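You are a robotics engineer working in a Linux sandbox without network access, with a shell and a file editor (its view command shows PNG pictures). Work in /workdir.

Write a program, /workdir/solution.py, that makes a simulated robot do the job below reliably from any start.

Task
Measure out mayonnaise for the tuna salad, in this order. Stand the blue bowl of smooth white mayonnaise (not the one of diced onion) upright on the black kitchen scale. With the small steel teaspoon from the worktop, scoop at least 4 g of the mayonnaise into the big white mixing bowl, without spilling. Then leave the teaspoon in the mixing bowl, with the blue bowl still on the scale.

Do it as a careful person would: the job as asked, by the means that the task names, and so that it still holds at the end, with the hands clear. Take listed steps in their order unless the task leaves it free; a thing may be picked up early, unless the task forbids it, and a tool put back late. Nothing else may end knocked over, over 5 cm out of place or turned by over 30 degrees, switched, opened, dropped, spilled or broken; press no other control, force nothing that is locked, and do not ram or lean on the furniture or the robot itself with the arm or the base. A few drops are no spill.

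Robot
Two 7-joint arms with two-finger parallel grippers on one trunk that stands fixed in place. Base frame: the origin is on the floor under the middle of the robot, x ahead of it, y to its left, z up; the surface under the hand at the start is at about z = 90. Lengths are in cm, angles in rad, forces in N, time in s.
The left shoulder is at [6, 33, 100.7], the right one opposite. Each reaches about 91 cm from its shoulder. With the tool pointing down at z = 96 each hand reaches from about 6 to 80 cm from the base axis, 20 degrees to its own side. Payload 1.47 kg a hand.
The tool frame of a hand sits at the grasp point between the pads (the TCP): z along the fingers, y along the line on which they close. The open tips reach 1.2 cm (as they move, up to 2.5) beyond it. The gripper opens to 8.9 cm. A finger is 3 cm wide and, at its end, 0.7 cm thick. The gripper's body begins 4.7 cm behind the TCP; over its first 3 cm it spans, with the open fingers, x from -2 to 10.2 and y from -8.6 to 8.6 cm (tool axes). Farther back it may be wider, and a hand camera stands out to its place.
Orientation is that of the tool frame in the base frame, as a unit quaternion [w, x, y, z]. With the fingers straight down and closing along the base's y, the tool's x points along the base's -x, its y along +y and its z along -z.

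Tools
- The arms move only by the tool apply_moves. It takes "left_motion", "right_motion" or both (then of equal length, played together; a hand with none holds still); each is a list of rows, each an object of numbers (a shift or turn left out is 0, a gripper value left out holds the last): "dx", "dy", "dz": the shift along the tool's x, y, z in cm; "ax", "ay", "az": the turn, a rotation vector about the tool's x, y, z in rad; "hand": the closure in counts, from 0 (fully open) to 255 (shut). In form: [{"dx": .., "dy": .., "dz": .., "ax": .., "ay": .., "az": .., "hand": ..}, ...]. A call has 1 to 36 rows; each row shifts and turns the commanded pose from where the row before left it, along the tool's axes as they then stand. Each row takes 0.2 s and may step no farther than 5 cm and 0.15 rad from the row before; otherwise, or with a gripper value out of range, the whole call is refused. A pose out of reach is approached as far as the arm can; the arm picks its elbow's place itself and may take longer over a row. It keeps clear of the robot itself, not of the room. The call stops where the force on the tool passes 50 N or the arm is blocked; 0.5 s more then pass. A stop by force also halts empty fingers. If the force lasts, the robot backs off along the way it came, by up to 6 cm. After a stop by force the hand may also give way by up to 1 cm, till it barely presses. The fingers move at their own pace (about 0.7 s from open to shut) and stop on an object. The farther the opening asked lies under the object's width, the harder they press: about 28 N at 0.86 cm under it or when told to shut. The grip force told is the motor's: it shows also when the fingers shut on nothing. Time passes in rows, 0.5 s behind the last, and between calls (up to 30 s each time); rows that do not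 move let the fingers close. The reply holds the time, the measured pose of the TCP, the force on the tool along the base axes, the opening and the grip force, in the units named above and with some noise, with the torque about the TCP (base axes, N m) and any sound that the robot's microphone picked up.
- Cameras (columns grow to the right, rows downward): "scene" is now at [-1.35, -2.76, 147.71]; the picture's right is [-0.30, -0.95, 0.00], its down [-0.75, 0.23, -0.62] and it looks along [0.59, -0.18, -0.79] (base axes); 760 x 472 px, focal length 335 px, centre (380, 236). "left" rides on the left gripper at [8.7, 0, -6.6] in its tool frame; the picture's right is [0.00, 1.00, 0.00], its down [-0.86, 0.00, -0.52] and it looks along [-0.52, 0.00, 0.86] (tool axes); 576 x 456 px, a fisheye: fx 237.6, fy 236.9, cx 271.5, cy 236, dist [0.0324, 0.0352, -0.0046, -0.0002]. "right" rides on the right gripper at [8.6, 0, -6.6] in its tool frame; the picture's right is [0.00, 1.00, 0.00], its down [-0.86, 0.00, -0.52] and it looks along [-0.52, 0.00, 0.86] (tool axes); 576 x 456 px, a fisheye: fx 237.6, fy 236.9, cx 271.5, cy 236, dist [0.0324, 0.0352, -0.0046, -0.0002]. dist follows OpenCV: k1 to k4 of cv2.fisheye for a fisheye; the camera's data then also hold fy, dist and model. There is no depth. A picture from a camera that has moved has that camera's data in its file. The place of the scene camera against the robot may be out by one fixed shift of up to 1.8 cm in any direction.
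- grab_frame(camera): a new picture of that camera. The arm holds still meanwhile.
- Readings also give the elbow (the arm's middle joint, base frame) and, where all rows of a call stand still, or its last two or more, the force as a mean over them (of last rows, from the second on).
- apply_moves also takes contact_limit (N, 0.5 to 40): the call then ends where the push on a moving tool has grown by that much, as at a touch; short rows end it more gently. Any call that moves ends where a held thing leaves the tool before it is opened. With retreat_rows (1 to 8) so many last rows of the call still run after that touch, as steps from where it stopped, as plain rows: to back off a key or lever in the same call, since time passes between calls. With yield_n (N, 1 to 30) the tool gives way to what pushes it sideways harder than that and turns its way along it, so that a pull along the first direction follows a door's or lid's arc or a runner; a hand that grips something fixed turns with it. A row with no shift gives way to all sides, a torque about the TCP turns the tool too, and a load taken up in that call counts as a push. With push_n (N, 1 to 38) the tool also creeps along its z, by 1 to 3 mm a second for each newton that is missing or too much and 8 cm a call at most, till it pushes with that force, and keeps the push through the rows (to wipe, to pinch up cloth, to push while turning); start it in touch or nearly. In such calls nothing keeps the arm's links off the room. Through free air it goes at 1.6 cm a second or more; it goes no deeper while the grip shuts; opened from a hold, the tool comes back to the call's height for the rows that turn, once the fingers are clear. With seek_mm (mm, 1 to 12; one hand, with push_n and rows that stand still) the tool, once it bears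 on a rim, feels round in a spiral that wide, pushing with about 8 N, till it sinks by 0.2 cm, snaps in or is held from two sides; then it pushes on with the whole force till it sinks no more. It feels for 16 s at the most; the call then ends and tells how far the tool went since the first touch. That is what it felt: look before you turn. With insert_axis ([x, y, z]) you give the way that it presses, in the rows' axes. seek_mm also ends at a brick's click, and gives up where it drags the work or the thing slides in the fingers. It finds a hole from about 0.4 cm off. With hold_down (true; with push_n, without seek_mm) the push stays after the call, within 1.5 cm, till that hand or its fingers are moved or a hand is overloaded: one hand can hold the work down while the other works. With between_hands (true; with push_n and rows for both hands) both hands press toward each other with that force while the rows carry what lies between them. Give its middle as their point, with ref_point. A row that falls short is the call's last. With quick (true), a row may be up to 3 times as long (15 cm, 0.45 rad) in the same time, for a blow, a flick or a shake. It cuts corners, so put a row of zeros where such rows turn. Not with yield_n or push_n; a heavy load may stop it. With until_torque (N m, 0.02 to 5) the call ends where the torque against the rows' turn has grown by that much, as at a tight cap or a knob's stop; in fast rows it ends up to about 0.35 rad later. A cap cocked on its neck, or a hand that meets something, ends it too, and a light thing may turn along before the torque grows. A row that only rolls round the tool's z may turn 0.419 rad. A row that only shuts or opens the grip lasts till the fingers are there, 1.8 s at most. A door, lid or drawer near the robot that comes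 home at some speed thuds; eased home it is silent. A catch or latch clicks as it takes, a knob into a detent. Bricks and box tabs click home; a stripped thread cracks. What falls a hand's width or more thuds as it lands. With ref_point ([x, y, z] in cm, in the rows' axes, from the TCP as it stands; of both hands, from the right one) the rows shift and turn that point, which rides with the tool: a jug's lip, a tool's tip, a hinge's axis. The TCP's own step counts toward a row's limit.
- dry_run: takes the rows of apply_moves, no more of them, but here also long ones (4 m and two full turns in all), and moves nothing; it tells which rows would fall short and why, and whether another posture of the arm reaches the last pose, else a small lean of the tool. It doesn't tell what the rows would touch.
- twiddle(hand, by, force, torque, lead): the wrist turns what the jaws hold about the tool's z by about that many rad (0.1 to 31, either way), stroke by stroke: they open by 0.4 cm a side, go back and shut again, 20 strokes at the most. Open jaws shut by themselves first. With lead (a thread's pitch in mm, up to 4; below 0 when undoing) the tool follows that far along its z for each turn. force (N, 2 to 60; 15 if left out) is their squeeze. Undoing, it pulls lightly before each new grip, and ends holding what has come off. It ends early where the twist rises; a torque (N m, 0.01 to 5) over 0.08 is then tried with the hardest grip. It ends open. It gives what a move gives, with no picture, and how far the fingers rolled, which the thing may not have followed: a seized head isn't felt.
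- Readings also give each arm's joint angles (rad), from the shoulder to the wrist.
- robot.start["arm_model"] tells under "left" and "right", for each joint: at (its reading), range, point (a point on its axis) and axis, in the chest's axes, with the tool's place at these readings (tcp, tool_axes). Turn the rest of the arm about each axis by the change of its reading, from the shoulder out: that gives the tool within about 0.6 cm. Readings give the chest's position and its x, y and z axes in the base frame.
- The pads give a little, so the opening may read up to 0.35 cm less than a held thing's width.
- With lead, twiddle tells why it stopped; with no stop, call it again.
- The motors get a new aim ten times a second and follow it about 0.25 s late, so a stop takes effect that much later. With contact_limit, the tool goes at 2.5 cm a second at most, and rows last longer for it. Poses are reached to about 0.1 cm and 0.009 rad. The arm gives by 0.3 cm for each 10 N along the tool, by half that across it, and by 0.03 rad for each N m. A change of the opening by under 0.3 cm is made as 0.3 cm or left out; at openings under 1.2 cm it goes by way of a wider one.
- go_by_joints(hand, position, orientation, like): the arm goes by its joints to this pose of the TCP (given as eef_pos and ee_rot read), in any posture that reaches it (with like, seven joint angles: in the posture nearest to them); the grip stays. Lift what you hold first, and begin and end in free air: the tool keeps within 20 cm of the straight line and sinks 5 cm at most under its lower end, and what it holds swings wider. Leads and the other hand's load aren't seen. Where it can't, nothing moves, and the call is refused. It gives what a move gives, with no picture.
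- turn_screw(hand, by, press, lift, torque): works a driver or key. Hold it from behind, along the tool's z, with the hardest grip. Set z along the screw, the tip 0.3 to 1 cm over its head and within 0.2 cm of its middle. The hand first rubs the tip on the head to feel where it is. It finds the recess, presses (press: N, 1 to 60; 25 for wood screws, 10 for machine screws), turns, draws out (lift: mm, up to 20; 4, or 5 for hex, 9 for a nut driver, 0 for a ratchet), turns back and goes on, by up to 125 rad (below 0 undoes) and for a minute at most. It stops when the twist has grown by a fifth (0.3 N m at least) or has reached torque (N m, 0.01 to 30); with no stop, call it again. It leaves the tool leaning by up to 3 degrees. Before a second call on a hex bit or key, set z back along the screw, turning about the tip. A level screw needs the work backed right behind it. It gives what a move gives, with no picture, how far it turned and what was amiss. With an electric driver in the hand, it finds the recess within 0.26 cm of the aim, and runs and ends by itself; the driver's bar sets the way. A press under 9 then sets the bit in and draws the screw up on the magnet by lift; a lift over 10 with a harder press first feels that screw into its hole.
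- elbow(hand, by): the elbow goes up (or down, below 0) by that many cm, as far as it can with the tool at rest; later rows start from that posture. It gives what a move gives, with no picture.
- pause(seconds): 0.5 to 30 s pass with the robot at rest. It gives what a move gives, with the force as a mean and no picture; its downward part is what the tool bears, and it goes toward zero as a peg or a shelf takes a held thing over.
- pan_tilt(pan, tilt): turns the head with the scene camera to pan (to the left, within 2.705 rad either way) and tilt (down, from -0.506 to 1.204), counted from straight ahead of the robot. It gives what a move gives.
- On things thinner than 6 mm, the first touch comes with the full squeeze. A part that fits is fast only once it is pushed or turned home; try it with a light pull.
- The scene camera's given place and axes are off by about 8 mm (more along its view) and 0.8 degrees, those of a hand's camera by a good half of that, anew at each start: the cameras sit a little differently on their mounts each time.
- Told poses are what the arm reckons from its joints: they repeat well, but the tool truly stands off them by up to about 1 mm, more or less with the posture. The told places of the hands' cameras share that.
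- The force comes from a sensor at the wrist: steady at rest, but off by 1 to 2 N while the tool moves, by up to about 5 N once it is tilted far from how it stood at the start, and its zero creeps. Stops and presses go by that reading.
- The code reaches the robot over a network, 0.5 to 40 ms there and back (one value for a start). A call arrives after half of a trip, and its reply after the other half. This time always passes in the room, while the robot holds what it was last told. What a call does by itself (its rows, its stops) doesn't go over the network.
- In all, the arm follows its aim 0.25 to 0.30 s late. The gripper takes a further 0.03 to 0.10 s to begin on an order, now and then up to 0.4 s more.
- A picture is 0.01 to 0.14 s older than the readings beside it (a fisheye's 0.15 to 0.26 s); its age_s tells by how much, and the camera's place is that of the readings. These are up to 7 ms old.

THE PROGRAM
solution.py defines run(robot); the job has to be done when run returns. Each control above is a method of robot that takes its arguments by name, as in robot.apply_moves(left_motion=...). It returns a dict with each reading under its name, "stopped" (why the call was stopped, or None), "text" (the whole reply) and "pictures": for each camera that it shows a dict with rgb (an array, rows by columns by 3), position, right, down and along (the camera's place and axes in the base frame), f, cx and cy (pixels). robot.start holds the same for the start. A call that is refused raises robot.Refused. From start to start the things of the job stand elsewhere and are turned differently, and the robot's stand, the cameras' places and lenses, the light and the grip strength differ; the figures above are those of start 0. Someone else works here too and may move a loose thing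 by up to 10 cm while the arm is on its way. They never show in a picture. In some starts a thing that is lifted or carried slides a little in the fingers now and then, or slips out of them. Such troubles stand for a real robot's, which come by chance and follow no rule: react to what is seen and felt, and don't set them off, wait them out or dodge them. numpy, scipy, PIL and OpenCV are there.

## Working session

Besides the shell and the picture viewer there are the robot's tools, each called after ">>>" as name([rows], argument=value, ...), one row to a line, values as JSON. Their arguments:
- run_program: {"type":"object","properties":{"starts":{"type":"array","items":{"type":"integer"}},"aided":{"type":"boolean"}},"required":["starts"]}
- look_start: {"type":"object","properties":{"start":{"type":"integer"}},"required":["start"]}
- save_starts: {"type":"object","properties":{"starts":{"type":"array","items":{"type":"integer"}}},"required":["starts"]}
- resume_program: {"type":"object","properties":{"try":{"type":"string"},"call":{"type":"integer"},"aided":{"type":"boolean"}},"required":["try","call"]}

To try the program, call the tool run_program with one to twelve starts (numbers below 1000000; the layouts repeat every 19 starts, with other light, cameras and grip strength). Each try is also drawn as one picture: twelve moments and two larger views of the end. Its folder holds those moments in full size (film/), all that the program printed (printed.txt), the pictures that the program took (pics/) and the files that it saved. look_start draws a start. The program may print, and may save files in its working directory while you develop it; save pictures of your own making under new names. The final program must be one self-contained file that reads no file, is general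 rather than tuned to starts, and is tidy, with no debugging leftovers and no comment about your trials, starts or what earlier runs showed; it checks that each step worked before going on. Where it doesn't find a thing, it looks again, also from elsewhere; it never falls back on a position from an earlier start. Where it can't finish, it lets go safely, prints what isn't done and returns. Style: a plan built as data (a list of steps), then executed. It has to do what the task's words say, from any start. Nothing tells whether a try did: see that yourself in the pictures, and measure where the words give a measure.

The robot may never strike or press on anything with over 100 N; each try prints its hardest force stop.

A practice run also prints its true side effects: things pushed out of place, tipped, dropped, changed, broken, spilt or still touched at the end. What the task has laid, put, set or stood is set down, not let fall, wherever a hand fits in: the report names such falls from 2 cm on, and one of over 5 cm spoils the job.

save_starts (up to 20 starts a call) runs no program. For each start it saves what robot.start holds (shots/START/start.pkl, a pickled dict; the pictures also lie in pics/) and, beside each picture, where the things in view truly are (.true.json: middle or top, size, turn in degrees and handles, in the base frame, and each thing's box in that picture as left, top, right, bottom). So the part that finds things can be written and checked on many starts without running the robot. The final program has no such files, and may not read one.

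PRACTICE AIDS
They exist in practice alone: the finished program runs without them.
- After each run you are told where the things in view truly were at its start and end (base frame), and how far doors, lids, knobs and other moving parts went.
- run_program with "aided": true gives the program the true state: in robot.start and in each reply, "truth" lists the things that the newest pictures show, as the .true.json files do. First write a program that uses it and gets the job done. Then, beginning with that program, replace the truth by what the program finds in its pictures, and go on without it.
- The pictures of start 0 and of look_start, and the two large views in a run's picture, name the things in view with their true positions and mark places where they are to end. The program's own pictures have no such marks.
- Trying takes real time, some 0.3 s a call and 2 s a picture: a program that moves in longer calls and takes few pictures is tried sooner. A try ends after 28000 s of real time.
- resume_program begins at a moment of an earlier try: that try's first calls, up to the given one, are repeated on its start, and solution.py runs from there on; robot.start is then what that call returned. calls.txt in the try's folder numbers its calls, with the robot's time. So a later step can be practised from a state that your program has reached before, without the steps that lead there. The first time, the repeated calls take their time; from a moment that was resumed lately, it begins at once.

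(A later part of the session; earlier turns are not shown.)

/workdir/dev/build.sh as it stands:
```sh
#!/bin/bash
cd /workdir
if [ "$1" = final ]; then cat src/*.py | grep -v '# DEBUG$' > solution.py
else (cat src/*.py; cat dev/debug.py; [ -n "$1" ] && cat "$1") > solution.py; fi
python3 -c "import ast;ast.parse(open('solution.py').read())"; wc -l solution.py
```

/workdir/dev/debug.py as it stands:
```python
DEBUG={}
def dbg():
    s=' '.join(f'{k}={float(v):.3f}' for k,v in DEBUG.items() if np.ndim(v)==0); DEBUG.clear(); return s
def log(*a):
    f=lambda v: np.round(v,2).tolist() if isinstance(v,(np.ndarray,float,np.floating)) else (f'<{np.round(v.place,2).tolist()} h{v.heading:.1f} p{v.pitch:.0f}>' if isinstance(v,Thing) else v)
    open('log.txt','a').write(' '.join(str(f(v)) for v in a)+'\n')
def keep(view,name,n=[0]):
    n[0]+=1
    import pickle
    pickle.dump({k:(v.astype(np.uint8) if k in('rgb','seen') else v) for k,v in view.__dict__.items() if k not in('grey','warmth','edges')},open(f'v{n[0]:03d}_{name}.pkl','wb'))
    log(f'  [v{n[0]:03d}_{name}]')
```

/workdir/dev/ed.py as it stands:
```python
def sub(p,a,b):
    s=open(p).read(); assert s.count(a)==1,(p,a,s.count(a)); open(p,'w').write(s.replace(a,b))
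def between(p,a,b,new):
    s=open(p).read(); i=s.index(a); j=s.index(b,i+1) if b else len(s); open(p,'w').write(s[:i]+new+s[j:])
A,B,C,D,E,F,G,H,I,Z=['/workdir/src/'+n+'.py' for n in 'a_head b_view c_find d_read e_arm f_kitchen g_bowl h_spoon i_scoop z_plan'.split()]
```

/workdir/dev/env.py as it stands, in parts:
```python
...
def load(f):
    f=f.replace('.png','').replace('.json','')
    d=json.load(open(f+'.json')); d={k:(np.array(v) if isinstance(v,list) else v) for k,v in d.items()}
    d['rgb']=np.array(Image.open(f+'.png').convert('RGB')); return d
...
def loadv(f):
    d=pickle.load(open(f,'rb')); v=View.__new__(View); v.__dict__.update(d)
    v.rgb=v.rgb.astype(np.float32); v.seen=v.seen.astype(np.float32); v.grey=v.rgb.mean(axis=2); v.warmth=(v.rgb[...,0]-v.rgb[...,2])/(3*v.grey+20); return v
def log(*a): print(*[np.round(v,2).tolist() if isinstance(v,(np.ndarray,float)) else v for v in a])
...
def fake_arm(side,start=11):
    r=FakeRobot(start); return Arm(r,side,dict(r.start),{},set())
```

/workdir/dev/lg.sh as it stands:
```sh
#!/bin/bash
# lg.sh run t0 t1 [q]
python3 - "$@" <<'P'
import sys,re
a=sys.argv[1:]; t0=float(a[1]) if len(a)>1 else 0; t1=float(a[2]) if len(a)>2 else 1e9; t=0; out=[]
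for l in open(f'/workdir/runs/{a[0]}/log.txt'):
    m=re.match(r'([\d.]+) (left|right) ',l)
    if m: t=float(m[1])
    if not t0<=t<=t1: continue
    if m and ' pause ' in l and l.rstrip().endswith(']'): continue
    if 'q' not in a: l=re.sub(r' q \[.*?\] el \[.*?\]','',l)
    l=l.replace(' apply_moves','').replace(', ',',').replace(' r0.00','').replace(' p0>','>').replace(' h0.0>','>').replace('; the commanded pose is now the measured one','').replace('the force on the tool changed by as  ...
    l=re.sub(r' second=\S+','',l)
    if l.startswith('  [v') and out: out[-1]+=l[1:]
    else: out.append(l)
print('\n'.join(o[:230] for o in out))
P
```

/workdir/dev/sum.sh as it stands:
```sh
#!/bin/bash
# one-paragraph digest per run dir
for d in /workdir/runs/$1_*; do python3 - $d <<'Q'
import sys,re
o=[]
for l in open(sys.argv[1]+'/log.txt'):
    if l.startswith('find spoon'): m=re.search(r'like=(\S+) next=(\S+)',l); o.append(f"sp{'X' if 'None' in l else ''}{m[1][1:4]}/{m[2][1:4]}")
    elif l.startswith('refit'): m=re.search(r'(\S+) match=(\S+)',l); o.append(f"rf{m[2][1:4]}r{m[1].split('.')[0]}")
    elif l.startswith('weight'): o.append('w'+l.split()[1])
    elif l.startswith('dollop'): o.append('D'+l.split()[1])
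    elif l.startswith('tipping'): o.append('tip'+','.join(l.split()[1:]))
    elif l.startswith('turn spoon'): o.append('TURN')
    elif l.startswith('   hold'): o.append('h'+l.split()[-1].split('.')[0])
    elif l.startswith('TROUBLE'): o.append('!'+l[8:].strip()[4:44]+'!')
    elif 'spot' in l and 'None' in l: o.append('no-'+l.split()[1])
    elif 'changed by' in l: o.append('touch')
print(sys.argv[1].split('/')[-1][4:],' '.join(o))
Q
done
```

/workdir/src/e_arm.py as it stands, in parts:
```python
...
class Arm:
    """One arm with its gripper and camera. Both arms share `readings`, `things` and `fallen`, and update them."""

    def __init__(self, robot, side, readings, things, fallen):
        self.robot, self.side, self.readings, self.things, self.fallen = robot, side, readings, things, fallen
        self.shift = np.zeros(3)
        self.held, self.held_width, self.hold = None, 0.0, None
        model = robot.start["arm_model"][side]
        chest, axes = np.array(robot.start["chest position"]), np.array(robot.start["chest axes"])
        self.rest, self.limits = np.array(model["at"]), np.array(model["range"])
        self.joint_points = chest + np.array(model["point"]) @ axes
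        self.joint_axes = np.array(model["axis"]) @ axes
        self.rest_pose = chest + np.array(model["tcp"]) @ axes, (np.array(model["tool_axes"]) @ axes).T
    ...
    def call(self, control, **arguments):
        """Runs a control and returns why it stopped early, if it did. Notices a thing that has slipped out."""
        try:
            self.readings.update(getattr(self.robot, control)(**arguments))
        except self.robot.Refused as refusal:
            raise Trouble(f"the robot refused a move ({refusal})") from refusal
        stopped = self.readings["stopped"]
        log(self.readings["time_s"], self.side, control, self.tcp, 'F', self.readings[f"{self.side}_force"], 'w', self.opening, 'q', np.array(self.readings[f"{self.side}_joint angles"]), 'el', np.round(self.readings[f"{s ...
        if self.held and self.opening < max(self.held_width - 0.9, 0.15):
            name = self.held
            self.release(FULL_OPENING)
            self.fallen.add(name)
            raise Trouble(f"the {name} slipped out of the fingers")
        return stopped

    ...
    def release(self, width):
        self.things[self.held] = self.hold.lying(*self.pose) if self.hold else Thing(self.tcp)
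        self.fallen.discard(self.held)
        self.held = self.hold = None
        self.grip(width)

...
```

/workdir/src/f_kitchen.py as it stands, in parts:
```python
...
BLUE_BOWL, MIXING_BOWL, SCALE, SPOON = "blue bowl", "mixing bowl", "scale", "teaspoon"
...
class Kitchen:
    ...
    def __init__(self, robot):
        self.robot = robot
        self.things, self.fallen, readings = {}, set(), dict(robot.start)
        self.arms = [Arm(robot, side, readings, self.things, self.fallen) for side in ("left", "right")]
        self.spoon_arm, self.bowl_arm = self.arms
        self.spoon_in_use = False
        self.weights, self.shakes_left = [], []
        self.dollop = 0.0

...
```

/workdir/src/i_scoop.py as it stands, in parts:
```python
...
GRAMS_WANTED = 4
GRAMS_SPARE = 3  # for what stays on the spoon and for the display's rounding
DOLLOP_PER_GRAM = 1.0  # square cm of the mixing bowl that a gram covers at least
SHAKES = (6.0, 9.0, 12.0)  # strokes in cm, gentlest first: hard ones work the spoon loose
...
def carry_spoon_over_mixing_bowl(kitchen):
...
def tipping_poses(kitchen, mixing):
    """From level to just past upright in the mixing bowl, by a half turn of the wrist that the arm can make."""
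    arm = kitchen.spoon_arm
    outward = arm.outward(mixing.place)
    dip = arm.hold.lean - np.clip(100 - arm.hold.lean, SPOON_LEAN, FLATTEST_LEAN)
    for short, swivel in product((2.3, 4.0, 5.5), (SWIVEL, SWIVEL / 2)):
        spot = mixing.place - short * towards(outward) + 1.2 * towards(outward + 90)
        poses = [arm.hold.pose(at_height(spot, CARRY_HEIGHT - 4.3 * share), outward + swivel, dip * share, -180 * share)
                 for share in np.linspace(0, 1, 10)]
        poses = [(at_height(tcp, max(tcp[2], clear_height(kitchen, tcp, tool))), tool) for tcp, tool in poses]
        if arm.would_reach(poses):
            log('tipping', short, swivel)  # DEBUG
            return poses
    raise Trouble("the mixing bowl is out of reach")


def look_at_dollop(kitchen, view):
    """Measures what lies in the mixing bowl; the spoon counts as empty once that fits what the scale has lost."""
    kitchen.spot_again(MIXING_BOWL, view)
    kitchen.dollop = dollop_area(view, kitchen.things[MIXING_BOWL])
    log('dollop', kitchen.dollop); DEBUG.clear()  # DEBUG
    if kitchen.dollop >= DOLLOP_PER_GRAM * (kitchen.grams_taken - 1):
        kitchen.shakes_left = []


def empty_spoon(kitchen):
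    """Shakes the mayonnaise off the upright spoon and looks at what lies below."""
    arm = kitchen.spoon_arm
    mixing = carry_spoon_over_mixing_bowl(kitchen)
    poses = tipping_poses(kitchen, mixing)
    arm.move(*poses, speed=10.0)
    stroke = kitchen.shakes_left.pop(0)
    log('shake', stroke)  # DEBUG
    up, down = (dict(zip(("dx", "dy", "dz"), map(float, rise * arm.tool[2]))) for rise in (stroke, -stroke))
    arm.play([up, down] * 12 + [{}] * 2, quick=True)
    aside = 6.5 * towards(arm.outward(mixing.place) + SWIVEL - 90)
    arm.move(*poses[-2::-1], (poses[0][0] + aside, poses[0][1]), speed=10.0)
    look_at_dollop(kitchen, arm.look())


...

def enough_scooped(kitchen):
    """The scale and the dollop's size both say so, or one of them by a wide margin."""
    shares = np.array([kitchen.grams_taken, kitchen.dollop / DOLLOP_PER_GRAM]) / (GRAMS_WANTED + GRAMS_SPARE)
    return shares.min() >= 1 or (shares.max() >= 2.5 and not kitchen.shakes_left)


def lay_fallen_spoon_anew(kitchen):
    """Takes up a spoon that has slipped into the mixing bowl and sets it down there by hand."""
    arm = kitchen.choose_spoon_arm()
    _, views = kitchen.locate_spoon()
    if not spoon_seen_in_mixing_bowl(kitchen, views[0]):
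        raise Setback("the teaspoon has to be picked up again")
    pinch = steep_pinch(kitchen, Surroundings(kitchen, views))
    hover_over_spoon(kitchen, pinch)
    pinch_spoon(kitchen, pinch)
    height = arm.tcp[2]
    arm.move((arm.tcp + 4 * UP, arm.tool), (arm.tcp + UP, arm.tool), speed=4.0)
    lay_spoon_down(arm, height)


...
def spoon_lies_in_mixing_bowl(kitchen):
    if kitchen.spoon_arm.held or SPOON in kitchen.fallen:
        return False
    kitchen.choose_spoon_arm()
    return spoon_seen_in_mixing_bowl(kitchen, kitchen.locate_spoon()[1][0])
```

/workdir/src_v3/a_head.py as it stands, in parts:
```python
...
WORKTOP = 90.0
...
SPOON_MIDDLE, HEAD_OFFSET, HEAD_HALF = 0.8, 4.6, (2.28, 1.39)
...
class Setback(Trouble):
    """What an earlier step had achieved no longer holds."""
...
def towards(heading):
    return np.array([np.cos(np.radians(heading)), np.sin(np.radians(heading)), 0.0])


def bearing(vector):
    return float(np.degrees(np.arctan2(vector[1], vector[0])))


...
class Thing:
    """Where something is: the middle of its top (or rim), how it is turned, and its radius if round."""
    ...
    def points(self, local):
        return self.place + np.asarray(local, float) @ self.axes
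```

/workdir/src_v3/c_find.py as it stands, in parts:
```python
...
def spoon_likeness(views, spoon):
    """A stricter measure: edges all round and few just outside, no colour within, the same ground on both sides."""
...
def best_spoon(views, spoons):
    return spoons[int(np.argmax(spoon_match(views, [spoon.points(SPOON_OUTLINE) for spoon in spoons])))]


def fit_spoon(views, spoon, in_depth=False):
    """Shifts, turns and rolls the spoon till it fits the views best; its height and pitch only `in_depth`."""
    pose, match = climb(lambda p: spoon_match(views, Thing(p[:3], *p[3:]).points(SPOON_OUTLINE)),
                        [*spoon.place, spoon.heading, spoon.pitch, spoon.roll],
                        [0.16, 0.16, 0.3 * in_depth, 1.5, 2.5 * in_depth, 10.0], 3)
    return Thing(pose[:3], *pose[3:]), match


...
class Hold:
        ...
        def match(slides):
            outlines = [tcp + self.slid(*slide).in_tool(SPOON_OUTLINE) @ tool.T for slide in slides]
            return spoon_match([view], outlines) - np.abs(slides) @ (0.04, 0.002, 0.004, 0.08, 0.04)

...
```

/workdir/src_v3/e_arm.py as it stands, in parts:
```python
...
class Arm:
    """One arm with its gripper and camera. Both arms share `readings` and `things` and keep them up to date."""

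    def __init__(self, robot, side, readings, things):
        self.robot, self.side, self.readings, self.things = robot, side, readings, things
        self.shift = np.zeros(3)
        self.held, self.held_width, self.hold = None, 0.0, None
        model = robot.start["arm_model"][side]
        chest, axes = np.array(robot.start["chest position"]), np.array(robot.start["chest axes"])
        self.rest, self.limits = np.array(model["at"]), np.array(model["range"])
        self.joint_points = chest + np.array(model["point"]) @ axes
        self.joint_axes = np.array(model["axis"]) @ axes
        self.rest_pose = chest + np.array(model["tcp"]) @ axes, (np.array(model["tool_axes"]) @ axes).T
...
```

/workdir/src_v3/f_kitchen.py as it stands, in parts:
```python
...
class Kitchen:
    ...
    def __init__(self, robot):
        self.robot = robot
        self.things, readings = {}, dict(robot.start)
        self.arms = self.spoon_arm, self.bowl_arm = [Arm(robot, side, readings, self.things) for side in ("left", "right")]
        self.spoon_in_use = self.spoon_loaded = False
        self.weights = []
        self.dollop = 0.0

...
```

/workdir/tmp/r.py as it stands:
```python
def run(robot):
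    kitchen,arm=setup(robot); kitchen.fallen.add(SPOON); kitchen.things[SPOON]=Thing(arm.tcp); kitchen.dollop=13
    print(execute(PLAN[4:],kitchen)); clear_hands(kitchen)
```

```bash
cd /workdir && dev/lg.sh 025_start8 170 212 | grep -v '^spot' | cut -c1-150
```

```text
  [v002_right]
172.4 R[40.2,-19.64,105.6] F [-0.3,-0.8,0.9] w 8.9 [v003_right]
find spoon <[44.95,-14.31,91.72] h76.4 p-12> like=0.466 next=0.081 rank=1.000 pitch=-11.552 z=91.724
177.9 R[40.11,-16.87,105.63] F [-0.1,-0.9,0.9] w 8.9 [v004_right]
180.3 R[33.13,-11.59,105.56] F [-0.5,-0.4,0.6] w 8.9 [v005_right]
182.9 R[39.79,-25.75,105.61] F [0.3,-1.0,0.8] w 8.9 [v006_right]
find spoon <[44.84,-14.65,92.15] h76.3 p-11> like=0.494 next=0.069 rank=0.000 pitch=-10.684 z=92.154
188.4 R[39.77,-25.71,105.6] F [0.2,-0.9,0.8] w 1.98
191.3 R[44.21,-16.98,97.94] F [0.4,0.0,0.1] w 1.98 [v007_right]
refit <[45.0,-14.73,92.15] h76.0 p-11> 0.0 match=0.490
pinch Pinch(along=-1.5,lean=np.float64(-10.684496203907594),flip=0) 0.99
194.9 R[44.46,-17.04,94.67] F [0.2,0.3,0.7] w 1.98 stopped in row 8 (right hand): TOUCH; the commanded pose now lies on the row's line,as far along as
refit <[45.0,-14.69,92.15] h75.6 p-11> 0.0 match=0.451
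196.9 R[44.42,-17.08,94.68] F [0.0,-0.2,0.5] w 0.83
199.3 R[44.43,-17.08,95.74] F [0.2,-0.2,-0.2] w 0.83
200.7 R[44.4,-17.06,94.65] F [0.5,-1.1,1.2] w 0.83
201.6 R[44.4,-17.02,94.68] F [0.5,0.9,0.9] w 1.98
203.0 R[44.55,-16.35,98.57] F [0.2,-0.3,0.0] w 1.98
204.2 R[44.56,-16.41,105.04] F [0.1,-0.4,0.4] w 1.98
205.5 R[44.57,-16.38,105.04] F [0.4,-0.3,0.1] w 8.9
208.1 R[40.19,-16.97,105.53] F [-0.1,-0.6,0.8] w 8.9 [v009_right]
210.5 R[33.07,-11.58,105.62] F [-0.3,-0.5,0.6] w 8.9 [v010_right]
```

```bash
cd /workdir; sed -i 's/arm.move((arm.tcp + 4 \* UP, arm.tool), (arm.tcp + UP, arm.tool), speed=4.0)/arm.move((arm.tcp + 12 * UP, arm.tool), speed=6.0); arm.look(); arm.move((arm.tcp - 11 * UP, arm.tool), speed=6.0)/' src/i_scoop.py; python3 dev/mk.py 018_start8 159.5 tmp/r.py
```

```text
1601 solution.py
['106 159.5 s apply_moves']
```

>>> resume_program(try="018_start8", call=106, aided=true)

```text
start 8: the program ran to its end; ended at 225 s after 56 calls; force stops 0; side effects: teaspoon was dropped, not set down; picture: runs/026_start8/film.png
truly, at the start (base frame, cm): mayonnaise bowl middle [69.4, 1.5, 92.3], turned -90.0 degrees; kitchen scale pan top [45.8, 11.0, 91.8], turned -90.0 degrees; teaspoon middle [41.8, 28.8, 90.7], turned 115.0 degrees; mixing bowl middle [46.0, -13.0, 95.0], turned -90.0 degrees; kitchen scale tare button middle [35.4, 5.5, 91.9], slid to -0.0 (shut 0.0, open 0.2); kitchen scale middle [44.0, 11.0, 90.9], turned -90.0 degrees; steel cup middle [65.9, -10.9, 91.6], turned -90.0 degrees; anchovy fillet middle [61.5, 5.9, 91.2], turned -91.0 degrees; gherkin piece middle [62.9, 14.1, 92.9], turned -108.0 degrees; anchovy fillet middle [63.6, 5.2, 90.9], turned -93.0 degrees; anchovy fillet middle [62.9, 5.9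, 91.2], turned -93.0 degrees; anchovy fillet middle [63.4, 5.6, 91.4], turned -90.0 degrees; anchovy dish middle [62.9, 6.5, 91.1], turned -90.0 degrees; anchovy fillet middle [62.4, 7.6, 91.4], turned -90.0 degrees; anchovy fillet middle [63.3, 6.8, 91.3], turned -88.0 degrees; gherkin piece middle [64.7, 16.2, 93.0], turned 23.0 degrees
truly, at the end (base frame, cm): mayonnaise bowl middle [45.6, 11.3, 94.1], turned -90.0 degrees; teaspoon middle [44.9, -14.2, 92.5], turned 76.0 degrees; mixing bowl middle [46.0, -13.0, 95.0], turned -90.0 degrees
truly, parts that move: kitchen scale tare button slides from 0 (shut) to 2 (open) mm: -0 at the start, -0 to -0 on the way, -0 at the end
While trying to leave the teaspoon in the mixing bowl: the fingers cannot get at the teaspoon.
While trying to leave the teaspoon in the mixing bowl: the fingers cannot get at the teaspoon.
While trying to leave the teaspoon in the mixing bowl: the fingers cannot get at the teaspoon.
While trying to leave the teaspoon in the mixing bowl: the fingers cannot get at the teaspoon.
[Step(goal='leave the teaspoon in the mixing bowl', action=<function leave_spoon at 0x7f66c4dbca40>, check=<function spoon_lies_in_mixing_bowl at 0x7f66c4dbcb80>, attempts=4), Step(goal='have the blue bowl still on the scale', action=<function stand_bowl_on_scale at 0x7f66c51c3600>, check=<function bowl_stands_on_scale at 0x7f66c51c3560>, attempts=3)]
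```

```bash
cd /workdir && cat dev/t6.py; nproc; cat > dev/t8.py <<'E'
import sys
pats=sys.argv[1:]
exec(open('dev/env.py').read())
import re
from multiprocessing import Pool
def pid(views,candidate,roll):
    head = candidate.points((HEAD_OFFSET, 0, 0))
    sight = (views[0].position - head) / np.linalg.norm(views[0].position - head)
    spoons = []
    for height, slope in product(WORKTOP + np.arange(0.2, 8.6, 0.3), np.arange(-0.9, 0.91, 0.04)):
        axis = towards(candidate.heading) + slope * sight
        axis /= np.linalg.norm(axis)
        place = head + sight * (height - head[2]) / sight[2] - HEAD_OFFSET * axis
        spoons.append(Thing(place, bearing(axis), np.degrees(np.arcsin(axis[2])),roll))
    return fit_spoon(views, best_spoon(views, spoons), in_depth=True)
def one(job):
    d,names,c=job; views=[loadv(f'{d}/{n}.pkl') for n in names]; o=f'{d[5:]} {names[0][:4]}'
    for roll in (0,180):
        s,m=pid(views,c,roll); o+=f' | m{m:.2f} l{spoon_likeness(views,s):.2f} z{s.place[2]-90:.1f} p{s.pitch:.0f} r{s.roll:.0f}'
    t=[t for v in views for t in (getattr(v,'truth',None) or []) if t['name']=='teaspoon']
    return o+(f"  true z{t[0]['centre'][2]-90:.1f} tilt{t[0].get('tilt')}" if t else '')
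jobs=[]
for p in pats:
  for d in sorted(glob.glob('runs/'+p)):
    seen=[];n=0
    for l in open(d+'/log.txt'):
        if l.startswith('  [v'): seen.append(l.strip()[1:-1])
        if (m:=re.match(r'find spoon <(\[.*?\]) h(\S+) p(\S+)>',l)) and n<3:
            n+=1; jobs.append((d,seen[-3:],Thing(np.array(json.loads(m[1])),float(m[2]),float(m[3]))))
with Pool(4) as P: print('\n'.join(P.map(one,jobs)))
E
time python3 dev/t8.py '018_*' '024_*' '026_*'
```

```text
import sys,re
args=sys.argv[1:]
exec(open('/workdir/dev/env.py').read())
from multiprocessing import Pool
if os.environ.get('EF'):
    A,B,SG=map(float,os.environ['EF'].split(','))
    def edge_field(rgb):
        light = np.sqrt(rgb + 8)
        squared = ((cv2.Scharr(light, -1, 0, 1) + 1j * cv2.Scharr(light, -1, 1, 0)) ** 2).sum(axis=2)
        st=np.abs(squared).astype(np.float32)
        return (squared / (st + A*cv2.GaussianBlur(np.sqrt(st),(0,0),SG)**2 + B)).astype(np.complex64)
cases=[]
for d in sorted(sum([glob.glob('runs/'+a) for a in args],[])):
    vs=[];n=0
    for l in open(d+'/log.txt'):
        m=re.search(r'\[(v\d+_\w+)\]',l)
        if m: vs.append(m[1])
        if l.startswith('find spoon'): cases.append((d,vs[-3:]))
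def one(c):
    cv2.setNumThreads(1)
    d,ns=c; V=[loadv(f'{d}/{n}.pkl') for n in ns]
    t=[o for v in V for o in v.truth or [] if o['name']=='teaspoon']
    sp=[placed_in_depth(V,c) for c in spoon_candidates(V[0],V[0].position,13.0)]
    L=np.array([spoon_likeness(V,s) for s in sp])
    ok=np.array([bool(t) and apart(s.place,t[0]['centre'])<1.5 and abs(wrap(s.heading-t[0]['yaw']))<12 for s in sp])
    o=f'{d[5:]} {ns[0][:4]} false {L[~ok].max():.2f}'
    if ok.any():
        s=sp[np.argmax(L*ok)]; o+=f' true {L[ok].max():.2f} rank {np.argmax(L*ok)} err {np.round(s.place-t[0]["centre"],1).tolist()} p{s.pitch:.0f} r{s.roll:.0f} tilt {t[0]["tilt"]}'
        fl,m=fit_spoon(V,Thing(at_height(s.place,90.8),s.heading)); o+=f' flat/free {m/spoon_match(V,s.points(SPOON_OUTLINE)):.2f} r{fl.roll:.0f}'
    elif t and within(np.array(t[0]['centre']),V[0].position,13): o+=' MISSED'
    return o
for o in Pool(os.cpu_count()).map(one,cases): print(o)
2
018_start0 v010 | m0.59 l0.53 z0.7 p1 r-8 | m0.58 l0.52 z0.7 p5 r170  true z0.7 tilt0
018_start0 v022 | m0.70 l0.56 z1.6 p10 r2 | m0.67 l0.57 z1.5 p16 r180  true z1.8 tilt10
018_start0 v035 | m0.54 l0.42 z2.7 p-11 r20 | m0.45 l0.37 z2.9 p-8 r162  true z3.0 tilt19
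018_start17 v010 | m0.62 l0.55 z0.8 p1 r-2 | m0.59 l0.52 z0.7 p6 r178  true z0.7 tilt0
018_start17 v026 | m0.46 l0.35 z1.6 p-5 r5 | m0.59 l0.54 z2.4 p-11 r188  true z2.5 tilt171
018_start17 v031 | m0.49 l0.42 z2.0 p-7 r12 | m0.52 l0.44 z2.5 p-9 r192  true z2.5 tilt171
018_start3 v010 | m0.54 l0.48 z0.5 p3 r5 | m0.52 l0.47 z0.3 p9 r168  true z0.7 tilt0
018_start3 v014 | m0.52 l0.46 z0.3 p4 r8 | m0.51 l0.45 z0.5 p7 r202  true z0.7 tilt0
018_start3 v017 | m0.53 l0.47 z0.4 p5 r-5 | m0.53 l0.46 z0.3 p8 r165  true z0.7 tilt0
018_start4 v010 | m0.65 l0.59 z0.6 p-1 r0 | m0.62 l0.56 z0.4 p6 r185  true z0.7 tilt0
018_start4 v015 | m0.65 l0.59 z0.6 p2 r0 | m0.60 l0.53 z0.5 p7 r182  true z0.7 tilt0
018_start4 v033 | m0.36 l0.27 z2.6 p-23 r2 | m0.42 l0.35 z3.4 p-12 r178  true z3.5 tilt20
018_start7 v010 | m0.54 l0.49 z0.8 p-0 r2 | m0.50 l0.46 z0.5 p5 r185  true z0.7 tilt0
018_start7 v023 | m0.47 l0.40 z2.8 p-12 r-12 | m0.44 l0.35 z3.5 p-17 r162  true z3.2 tilt17
018_start8 v010 | m0.50 l0.44 z0.6 p3 r0 | m0.48 l0.41 z0.8 p4 r178  true z0.7 tilt0
018_start8 v015 | m0.65 l0.60 z0.6 p0 r0 | m0.64 l0.56 z0.4 p6 r180  true z0.7 tilt0
018_start8 v026 | m0.56 l0.42 z2.3 p-11 r-8 | m0.57 l0.48 z1.9 p-3 r180  true z2.5 tilt171
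024_start8 v001 | m0.42 l0.28 z1.0 p-3 r-12 | m0.48 l0.34 z1.0 p2 r180  true z2.5 tilt171
024_start8 v004 | m0.58 l0.49 z1.5 p-8 r-5 | m0.61 l0.51 z1.9 p-8 r175  true z2.5 tilt171
024_start8 v007 | m0.59 l0.50 z1.7 p-9 r-8 | m0.61 l0.53 z1.7 p-8 r178  true z2.5 tilt171
026_start8 v001 | m0.43 l0.31 z0.8 p-3 r-15 | m0.47 l0.33 z1.0 p2 r180  true z2.5 tilt171
026_start8 v004 | m0.57 l0.47 z1.9 p-13 r0 | m0.61 l0.51 z1.6 p-8 r175  true z2.5 tilt171
026_start8 v007 | m0.60 l0.53 z1.9 p-11 r-8 | m0.63 l0.53 z1.8 p-7 r178  true z2.5 tilt171
real	0m7.434s
user	0m13.606s
sys	0m0.652s
```

```bash
cd /workdir; cat >> tmp/r.py <<'E'
_fs=find_spoon
def find_spoon(*a):
    s=_fs(*a); s.place[2]=max(s.place[2],92.15); return s
E
python3 dev/mk.py 018_start8 159.5 tmp/r.py
```

```text
1604 solution.py
['106 159.5 s apply_moves']
```

>>> resume_program(try="018_start8", call=106)

```text
start 8: the program ran to its end; ended at 249 s after 70 calls; force stops 0; side effects: teaspoon was dropped, not set down; picture: runs/027_start8/film.png
truly, at the start (base frame, cm): mayonnaise bowl middle [69.4, 1.5, 92.3], turned -90.0 degrees; kitchen scale pan top [45.8, 11.0, 91.8], turned -90.0 degrees; teaspoon middle [41.8, 28.8, 90.7], turned 115.0 degrees; mixing bowl middle [46.0, -13.0, 95.0], turned -90.0 degrees; kitchen scale tare button middle [35.4, 5.5, 91.9], slid to -0.0 (shut 0.0, open 0.2); kitchen scale middle [44.0, 11.0, 90.9], turned -90.0 degrees; steel cup middle [65.9, -10.9, 91.6], turned -90.0 degrees; anchovy fillet middle [61.5, 5.9, 91.2], turned -91.0 degrees; gherkin piece middle [62.9, 14.1, 92.9], turned -108.0 degrees; anchovy fillet middle [63.6, 5.2, 90.9], turned -93.0 degrees; anchovy fillet middle [62.9, 5.9, 91.2], turned -93.0 degrees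; anchovy fillet middle [63.4, 5.6, 91.4], turned -90.0 degrees; anchovy dish middle [62.9, 6.5, 91.1], turned -90.0 degrees; anchovy fillet middle [62.4, 7.6, 91.4], turned -90.0 degrees; anchovy fillet middle [63.3, 6.8, 91.3], turned -88.0 degrees; gherkin piece middle [64.7, 16.2, 93.0], turned 23.0 degrees
truly, at the end (base frame, cm): mayonnaise bowl middle [45.6, 11.3, 94.1], turned -90.0 degrees; kitchen scale pan top [45.8, 11.0, 91.8], turned -90.0 degrees; teaspoon middle [45.1, -14.3, 92.5], turned 76.0 degrees; mixing bowl middle [46.0, -13.0, 95.0], turned -90.0 degrees
truly, parts that move: kitchen scale tare button slides from 0 (shut) to 2 (open) mm: -0 at the start, -0 to -0 on the way, -0 at the end
While trying to leave the teaspoon in the mixing bowl: a finger met something beside the teaspoon.
[]
```

```bash
cd /workdir && dev/lg.sh 027_start8 188 235 | grep -E 'w (0|1)\.|pinch|TROUB|hold' | cut -c1-110; grep -o "'teaspoon'.\{0,120\}" <(python3 -c "
import pickle,glob
for f in sorted(glob.glob('runs/018_start0/v02[0-4]*')): print([t for t in pickle.load(open(f,'rb'))['truth'] or [] if t['name']=='teaspoon'])") | head -3
```

```text
189.3 R[44.37,-16.8,97.89] F [0.3,-0.5,0.1] w 1.98 [v007_right]
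pinch Pinch(along=-1.5,lean=np.float64(-11.359497387379534),flip=0) 0.79
192.3 R[45.41,-17.79,96.48] F [0.4,-0.7,1.3] w 1.98 stopped in row 7 (right hand): TOUCH; the commanded pose n
TROUBLE a finger met something beside the teaspoon
193.7 R[45.34,-17.78,105.05] F [0.8,-0.6,0.5] w 1.98
pinch Pinch(along=-1.5,lean=np.float64(-11.238359061612165),flip=0) 0.82
215.3 R[44.49,-17.1,94.71] F [-0.1,-1.0,0.2] w 0.83
217.8 R[44.43,-17.13,106.75] F [0.4,-0.2,-0.2] w 0.83 [v013_right]
   hold [0.3,23.2,1.8,0.05,-0.06] 0.19 0.0 [6.98,-0.28,5.73] 22.92
221.5 R[44.47,-17.03,95.68] F [0.4,0.0,0.1] w 0.83
222.9 R[44.51,-17.06,95.15] F [0.3,0.0,-0.2] w 0.83 stopped in row 4 (right hand): TOUCH; the commanded pose n
223.9 R[44.51,-17.06,95.15] F [0.2,-0.1,0.0] w 1.98
225.3 R[44.6,-16.29,99.02] F [0.1,-0.3,0.0] w 1.98
226.4 R[44.69,-16.24,104.98] F [0.5,0.0,0.0] w 1.98
'teaspoon', 'centre': [39.5, -14.1, 102.6], 'size': [14.0, 2.9, 1.4], 'yaw': -76.0, 'tilt': 6, 'foot_top_z': [101.2, 104.0], 'hand
'teaspoon', 'centre': [37.9, 10.4, 91.8], 'size': [14.0, 2.9, 1.4], 'yaw': -62.0, 'tilt': 10, 'foot_top_z': [89.8, 93.7], 'handles
'teaspoon', 'centre': [37.9, 10.4, 91.8], 'size': [14.0, 2.9, 1.4], 'yaw': -62.0, 'tilt': 10, 'foot_top_z': [89.8, 93.7], 'handles
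```

```bash
cd /workdir; python3 - <<'EOF'
exec(open('dev/ed.py').read())
sub(E,'            self.fallen.add(name)\n','')
sub(E,'        self.fallen.discard(self.held)\n','')
sub(E,'''Both arms share `readings`, `things` and `fallen`, and update them."""

    def __init__(self, robot, side, readings, things, fallen):
        self.robot, self.side, self.readings, self.things, self.fallen = robot, side, readings, things, fallen''','''Both arms share `readings` and `things` and keep them up to date."""

    def __init__(self, robot, side, readings, things):
        self.robot, self.side, self.readings, self.things = robot, side, readings, things''')
sub(F,'self.things, self.fallen, readings = {}, set(), dict','self.things, readings = {}, dict')
sub(F,'self.things, self.fallen)','self.things)')
between(I,'def enough_scooped','    mixing = carry_spoon_over_mixing_bowl(kitchen)\n    heading','''def enough_scooped(kitchen):
    """The scale and the dollop's size both say so, or one of them by a wide margin."""
    grams = GRAMS_WANTED + GRAMS_ROUNDING + (GRAMS_CLINGING if kitchen.spoon_arm.held else 0)
    shares = kitchen.grams_taken / grams, kitchen.dollop / (DOLLOP_PER_GRAM * grams)
    return min(shares) >= 1 or (max(shares) >= 2.5 and not kitchen.shakes_left)


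def leave_spoon(kitchen):
    """Rests the spoon's head on the mixing bowl's bottom, its handle close over the wall, and lets go."""
    arm = kitchen.spoon_arm
    if not arm.held:
        raise Setback("the teaspoon has to be picked up again")
''')
sub(I,'''GRAMS_SPARE = 3  # for what stays on the spoon and for the display's rounding
''','''GRAMS_ROUNDING, GRAMS_CLINGING = 1, 2  # allowances for the display and for what stays on the spoon
''')
sub(I,'(kitchen.grams_taken - 1)','(kitchen.grams_taken - GRAMS_ROUNDING)')
sub(I,' or SPOON in kitchen.fallen','')
sub(I,'CARRY_HEIGHT - 4.3 * share','CARRY_HEIGHT - 6.0 * share')
EOF
sed -i 's/dict(r.start),{},set())/dict(r.start),{})/' dev/env.py
python3 - <<'EOF'
p='/workdir/dev/sum.sh'; s=open(p).read()
s=s.replace("    elif l.startswith('tipping')","    elif l.startswith('shake'): o.append('S'+l.split()[1][:-2])\n    elif l.startswith('tipping 2.3 -21') or l.startswith('spot blue bowl None') and not o: pass\n    elif l.startswith('tipping')")
open(p,'w').write(s)
EOF
dev/build.sh
```

```text
1572 solution.py
```

>>> run_program(starts=[9,10,12,13,14,15,16,18], aided=true)

```text
start 9: the program ran to its end; ended at 455 s after 318 calls; force stops 0; side effects: none; picture: runs/028_start9/film.png
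truly, at the start (base frame, cm): mayonnaise bowl middle [69.4, -3.5, 92.3], turned -90.0 degrees; kitchen scale pan top [45.8, 6.0, 91.8], turned -90.0 degrees; teaspoon middle [42.0, 29.4, 90.7], turned -148.0 degrees; mixing bowl middle [48.0, -17.0, 95.0], turned 179.0 degrees; kitchen scale middle [44.0, 6.0, 90.9], turned -90.0 degrees; kitchen scale tare button middle [35.4, 0.5, 91.9], slid to -0.0 (shut 0.0, open 0.2); gherkin piece middle [62.9, 9.1, 92.9], turned -108.0 degrees; gherkin bowl middle [63.5, 9.3, 92.0], turned -90.0 degrees; anchovy fillet middle [62.4, 2.6, 91.4], turned -90.0 degrees; anchovy fillet middle [61.5, 0.9, 91.2], turned -91.0 degrees; chilli sauce dish middle [69.2, 9.4, 95.7], turned -90.0 degrees; anchovy fillet middle [63.4, 2.8, 91.1], turned -90.0 degrees; anchovy dish middle [62.9, 1.5, 91.1], turned -90.0 degrees; anchovy fillet middle [62.9, 0.9, 91.2], turned -93.0 degrees; anchovy fillet middle [63.3, 1.8, 91.3], turned -88.0 degrees; anchovy fillet middle [63.4, 0.6, 91.4], turned -90.0 degrees
truly, at the end (base frame, cm): mayonnaise bowl middle [45.3, 5.9, 94.1], turned -90.0 degrees; kitchen scale pan top [45.8, 6.0, 91.8], turned -90.0 degrees; teaspoon middle [43.2, 8.7, 96.2], turned -59.0 degrees; mixing bowl middle [48.0, -17.0, 95.0], turned 179.0 degrees
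truly, parts that move: kitchen scale tare button slides from 0 (shut) to 2 (open) mm: -0 at the start, -0 to -0 on the way, -0 at the end
While trying to pick up the teaspoon: the teaspoon is no longer where it was.
While trying to pick up the teaspoon: a finger met something beside the teaspoon.
While trying to pick up the teaspoon: a finger met something beside the teaspoon.
While trying to pick up the teaspoon: a finger met something beside the teaspoon.
While trying to pick up the teaspoon: a finger met something beside the teaspoon.
While trying to pick up the teaspoon: a finger met something beside the teaspoon.
While trying to scoop at least 4 g of mayonnaise into the mixing bowl: the teaspoon slipped out of the fingers.
While trying to leave the teaspoon in the mixing bowl: the teaspoon was not found.
Not done: leave the teaspoon in the mixing bowl; have the blue bowl still on the scale.

start 10: the program ran to its end; ended at 166 s after 112 calls; force stops 0; side effects: none; picture: runs/028_start10/film.png
truly, at the start (base frame, cm): mayonnaise bowl middle [69.4, -8.5, 92.3], turned -90.0 degrees; kitchen scale pan top [45.8, 1.0, 91.8], turned -90.0 degrees; teaspoon middle [45.0, 19.8, 90.7], turned -91.0 degrees; mixing bowl middle [46.0, -23.0, 95.0], turned -90.0 degrees; kitchen scale middle [44.0, 1.0, 90.9], turned -90.0 degrees; kitchen scale tare button middle [35.4, -4.5, 91.9], slid to -0.0 (shut 0.0, open 0.2); gherkin piece middle [62.9, 4.1, 92.9], turned -108.0 degrees; gherkin bowl middle [63.5, 4.3, 92.0], turned -90.0 degrees; gherkin piece middle [64.5, 3.1, 92.6], turned -119.0 degrees; anchovy fillet middle [62.4, -2.4, 91.4], turned -90.0 degrees; anchovy fillet middle [61.5, -4.0, 91.2], turned -91.0 degrees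; chilli sauce dish middle [69.2, 4.4, 95.7], turned -90.0 degrees; anchovy fillet middle [63.4, -2.1, 91.1], turned -90.0 degrees; anchovy dish middle [62.9, -3.5, 91.1], turned -90.0 degrees; anchovy fillet middle [63.3, -3.1, 91.3], turned -88.0 degrees; anchovy fillet middle [62.9, -4.1, 91.2], turned -93.0 degrees
truly, at the end (base frame, cm): mayonnaise bowl middle [46.0, 1.1, 94.1], turned -90.0 degrees; kitchen scale pan top [45.8, 1.0, 91.8], turned -90.0 degrees; teaspoon middle [44.4, -21.9, 93.1], turned -54.0 degrees; mixing bowl middle [46.0, -23.0, 95.0], turned -90.0 degrees
truly, parts that move: kitchen scale tare button slides from 0 (shut) to 2 (open) mm: -0 at the start, -0 to -0 on the way, -0 at the end
Done: 7 g by the scale, covering 9 square cm of the mixing bowl.

start 12: the program ran to its end; ended at 227 s after 163 calls; force stops 0; side effects: none; picture: runs/028_start12/film.png
truly, at the start (base frame, cm): mayonnaise bowl middle [74.4, -3.5, 92.3], turned -90.0 degrees; kitchen scale pan top [50.8, 6.0, 91.8], turned -90.0 degrees; teaspoon middle [49.8, 19.8, 90.7], turned -19.0 degrees; mixing bowl middle [45.0, -16.8, 95.0], turned -5.0 degrees; kitchen scale tare button middle [40.4, 0.5, 91.9], slid to -0.0 (shut 0.0, open 0.2); kitchen scale middle [49.0, 6.0, 90.9], turned -90.0 degrees
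truly, at the end (base frame, cm): mayonnaise bowl middle [50.6, 6.0, 94.1], turned -94.0 degrees; kitchen scale pan top [50.8, 6.0, 91.8], turned -90.0 degrees; teaspoon middle [43.3, -15.5, 93.2], turned -51.0 degrees; mixing bowl middle [45.0, -16.8, 95.0], turned -5.0 degrees
truly, parts that move: kitchen scale tare button slides from 0 (shut) to 2 (open) mm: -0 at the start, -0 to -0 on the way, -0 at the end
While trying to stand the blue bowl on the scale: the blue bowl slipped out of the fingers.
Done: 9 g by the scale, covering 9 square cm of the mixing bowl.

start 13: the program ran to its end; ended at 199 s after 136 calls; force stops 0; side effects: none; picture: runs/028_start13/film.png
truly, at the start (base frame, cm): mayonnaise bowl middle [69.4, -3.5, 92.3], turned -90.0 degrees; kitchen scale pan top [45.8, 6.0, 91.8], turned -90.0 degrees; teaspoon middle [49.9, 25.2, 90.7], turned -115.0 degrees; mixing bowl middle [43.3, -29.5, 95.0], turned -179.0 degrees; kitchen scale tare button middle [35.4, 0.5, 91.9], slid to -0.0 (shut 0.0, open 0.2); kitchen scale middle [44.0, 6.0, 90.9], turned -90.0 degrees; gherkin piece middle [62.9, 9.1, 92.9], turned -108.0 degrees; gherkin piece middle [63.9, 10.0, 92.8], turned -69.0 degrees; gherkin bowl middle [63.5, 9.3, 92.0], turned -90.0 degrees; gherkin piece middle [64.7, 11.2, 93.0], turned 23.0 degrees; gherkin piece middle [64.5, 8.1, 92.6], turned -119.0 degrees; anchovy fillet middle [61.5, 0.9, 91.2], turned -91.0 degrees; anchovy fillet middle [62.4, 2.6, 91.4], turned -90.0 degrees; gherkin piece middle [65.4, 8.1, 93.2], turned -114.0 degrees; anchovy dish middle [62.9, 1.5, 91.1], turned -90.0 degrees; anchovy fillet middle [62.9, 0.9, 91.2], turned -93.0 degrees
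truly, at the end (base frame, cm): mayonnaise bowl middle [44.9, 6.2, 94.1], turned -89.0 degrees; kitchen scale pan top [45.8, 6.0, 91.8], turned -90.0 degrees; teaspoon middle [42.1, -28.0, 93.1], turned -61.0 degrees; mixing bowl middle [43.3, -29.5, 95.0], turned -179.0 degrees
truly, parts that move: kitchen scale tare button slides from 0 (shut) to 2 (open) mm: -0 at the start, -0 to -0 on the way, -0 at the end
Done: 8 g by the scale, covering 9 square cm of the mixing bowl.

start 14: the program ran to its end; ended at 190 s after 121 calls; force stops 0; side effects: none; picture: runs/028_start14/film.png
truly, at the start (base frame, cm): mayonnaise bowl middle [74.4, -3.5, 92.3], turned -90.0 degrees; kitchen scale pan top [50.8, 6.0, 91.8], turned -90.0 degrees; teaspoon middle [47.7, 21.5, 90.7], turned -37.0 degrees; mixing bowl middle [45.5, -26.4, 95.0], turned 105.0 degrees; kitchen scale tare button middle [40.4, 0.5, 91.9], slid to -0.0 (shut 0.0, open 0.2); kitchen scale middle [49.0, 6.0, 90.9], turned -90.0 degrees; gherkin piece middle [67.9, 9.1, 92.9], turned -108.0 degrees; anchovy fillet middle [66.5, 0.9, 91.2], turned -91.0 degrees; gherkin bowl middle [68.5, 9.3, 92.0], turned -90.0 degrees; anchovy fillet middle [67.4, 2.6, 91.4], turned -90.0 degrees; gherkin piece middle [69.5, 8.1, 92.6], turned -119.0 degrees; anchovy dish middle [67.9, 1.5, 91.1], turned -90.0 degrees; anchovy fillet middle [67.9, 0.9, 91.2], turned -93.0 degrees; anchovy fillet middle [68.3, 1.8, 91.3], turned -88.0 degrees; anchovy fillet middle [68.4, 2.8, 91.1], turned -90.0 degrees; anchovy fillet middle [68.4, 0.6, 91.4], turned -90.0 degrees
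truly, at the end (base frame, cm): mayonnaise bowl middle [50.3, 6.0, 94.1], turned -91.0 degrees; kitchen scale pan top [50.8, 6.0, 91.8], turned -90.0 degrees; teaspoon middle [44.2, -24.8, 93.2], turned -58.0 degrees; mixing bowl middle [45.5, -26.4, 95.0], turned 105.0 degrees
truly, parts that move: kitchen scale tare button slides from 0 (shut) to 2 (open) mm: -0 at the start, -0 to -0 on the way, -0 at the end
Done: 8 g by the scale, covering 9 square cm of the mixing bowl.

start 15: the program ran to its end; ended at 331 s after 246 calls; force stops 0; side effects: none; picture: runs/028_start15/film.png
truly, at the start (base frame, cm): mayonnaise bowl middle [64.4, 1.5, 92.3], turned -90.0 degrees; kitchen scale pan top [40.8, 11.0, 91.8], turned -90.0 degrees; teaspoon middle [32.5, 33.2, 90.7], turned 3.0 degrees; mixing bowl middle [41.0, -13.0, 95.0], turned -90.0 degrees; kitchen scale tare button middle [30.4, 5.5, 91.9], slid to -0.0 (shut 0.0, open 0.2); steel cup middle [60.9, -10.9, 91.6], turned -90.0 degrees; kitchen scale middle [39.0, 11.0, 90.9], turned -90.0 degrees; anchovy fillet middle [56.5, 6.0, 91.2], turned -91.0 degrees; anchovy fillet middle [58.6, 5.2, 90.9], turned -93.0 degrees; anchovy fillet middle [58.4, 5.6, 91.4], turned -90.0 degrees; anchovy fillet middle [57.9, 5.9, 91.2], turned -93.0 degrees; mint bowl middle [66.3, -6.3, 92.0], turned -90.0 degrees; anchovy dish middle [57.9, 6.5, 91.1], turned -90.0 degrees; anchovy fillet middle [57.4, 7.6, 91.4], turned -90.0 degrees; anchovy fillet middle [58.3, 6.8, 91.3], turned -88.0 degrees; anchovy fillet middle [58.4, 7.8, 91.1], turned -90.0 degrees
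truly, at the end (base frame, cm): mayonnaise bowl middle [40.3, 11.4, 94.1], turned -90.0 degrees; kitchen scale pan top [40.8, 11.0, 91.8], turned -90.0 degrees; teaspoon middle [39.9, -12.1, 92.9], turned -52.0 degrees; mixing bowl middle [41.0, -13.0, 95.0], turned -90.0 degrees
truly, parts that move: kitchen scale tare button slides from 0 (shut) to 2 (open) mm: -0 at the start, -0 to -0 on the way, -0 at the end
While trying to pick up the teaspoon: the teaspoon is no longer where it was.
While trying to pick up the teaspoon: a finger met something beside the teaspoon.
While trying to pick up the teaspoon: a finger met something beside the teaspoon.
While trying to pick up the teaspoon: a finger met something beside the teaspoon.
While trying to pick up the teaspoon: a finger met something beside the teaspoon.
While trying to pick up the teaspoon: a finger met something beside the teaspoon.
Done: 8 g by the scale, covering 11 square cm of the mixing bowl.

start 16: the program ran to its end; ended at 209 s after 141 calls; force stops 0; side effects: none; picture: runs/028_start16/film.png
truly, at the start (base frame, cm): mayonnaise bowl middle [74.4, -8.5, 92.3], turned -90.0 degrees; kitchen scale pan top [50.8, 1.0, 91.8], turned -90.0 degrees; teaspoon middle [41.2, 21.1, 90.7], turned 72.0 degrees; mixing bowl middle [45.9, -25.5, 95.0], turned -98.0 degrees; kitchen scale tare button middle [40.4, -4.5, 91.9], slid to -0.0 (shut 0.0, open 0.2); kitchen scale middle [49.0, 1.0, 90.9], turned -90.0 degrees
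truly, at the end (base frame, cm): mayonnaise bowl middle [50.1, 1.0, 94.1], turned -90.0 degrees; kitchen scale pan top [50.8, 1.0, 91.8], turned -90.0 degrees; teaspoon middle [44.4, -24.1, 93.2], turned -57.0 degrees; mixing bowl middle [45.9, -25.5, 95.0], turned -99.0 degrees
truly, parts that move: kitchen scale tare button slides from 0 (shut) to 2 (open) mm: -0 at the start, -0 to -0 on the way, -0 at the end
Done: 8 g by the scale, covering 10 square cm of the mixing bowl.

start 18: the program ran to its end; ended at 328 s after 224 calls; force stops 0; side effects: none; picture: runs/028_start18/film.png
truly, at the start (base frame, cm): mayonnaise bowl middle [69.4, -3.5, 92.3], turned -90.0 degrees; kitchen scale pan top [45.8, 6.0, 91.8], turned -90.0 degrees; teaspoon middle [36.8, 25.0, 90.7], turned -138.0 degrees; mixing bowl middle [46.0, -18.0, 95.0], turned -90.0 degrees; kitchen scale tare button middle [35.4, 0.5, 91.9], slid to -0.0 (shut 0.0, open 0.2); kitchen scale middle [44.0, 6.0, 90.9], turned -90.0 degrees
truly, at the end (base frame, cm): mayonnaise bowl middle [45.5, 6.3, 94.1], turned -90.0 degrees; kitchen scale pan top [45.8, 6.0, 91.8], turned -90.0 degrees; teaspoon middle [42.5, 25.4, 90.7], turned -138.0 degrees; mixing bowl middle [46.0, -18.0, 95.0], turned -90.0 degrees
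truly, parts that move: kitchen scale tare button slides from 0 (shut) to 2 (open) mm: -0 at the start, -0 to -0 on the way, -0 at the end
While trying to pick up the teaspoon: the teaspoon slipped out of the fingers.
While trying to pick up the teaspoon: a finger met something beside the teaspoon.
While trying to pick up the teaspoon: a finger met something beside the teaspoon.
While trying to pick up the teaspoon: the teaspoon slipped out of the fingers.
While trying to pick up the teaspoon: a finger met something beside the teaspoon.
While trying to pick up the teaspoon: a finger met something beside the teaspoon.
While trying to pick up the teaspoon: a finger met something beside the teaspoon.
While trying to pick up the teaspoon: a finger met something beside the teaspoon.
While trying to pick up the teaspoon: a finger met something beside the teaspoon.
While trying to pick up the teaspoon: a finger met something beside the teaspoon.
Not done: pick up the teaspoon; scoop at least 4 g of mayonnaise into the mixing bowl; leave the teaspoon in the mixing bowl; have the blue bowl still on the scale.
```

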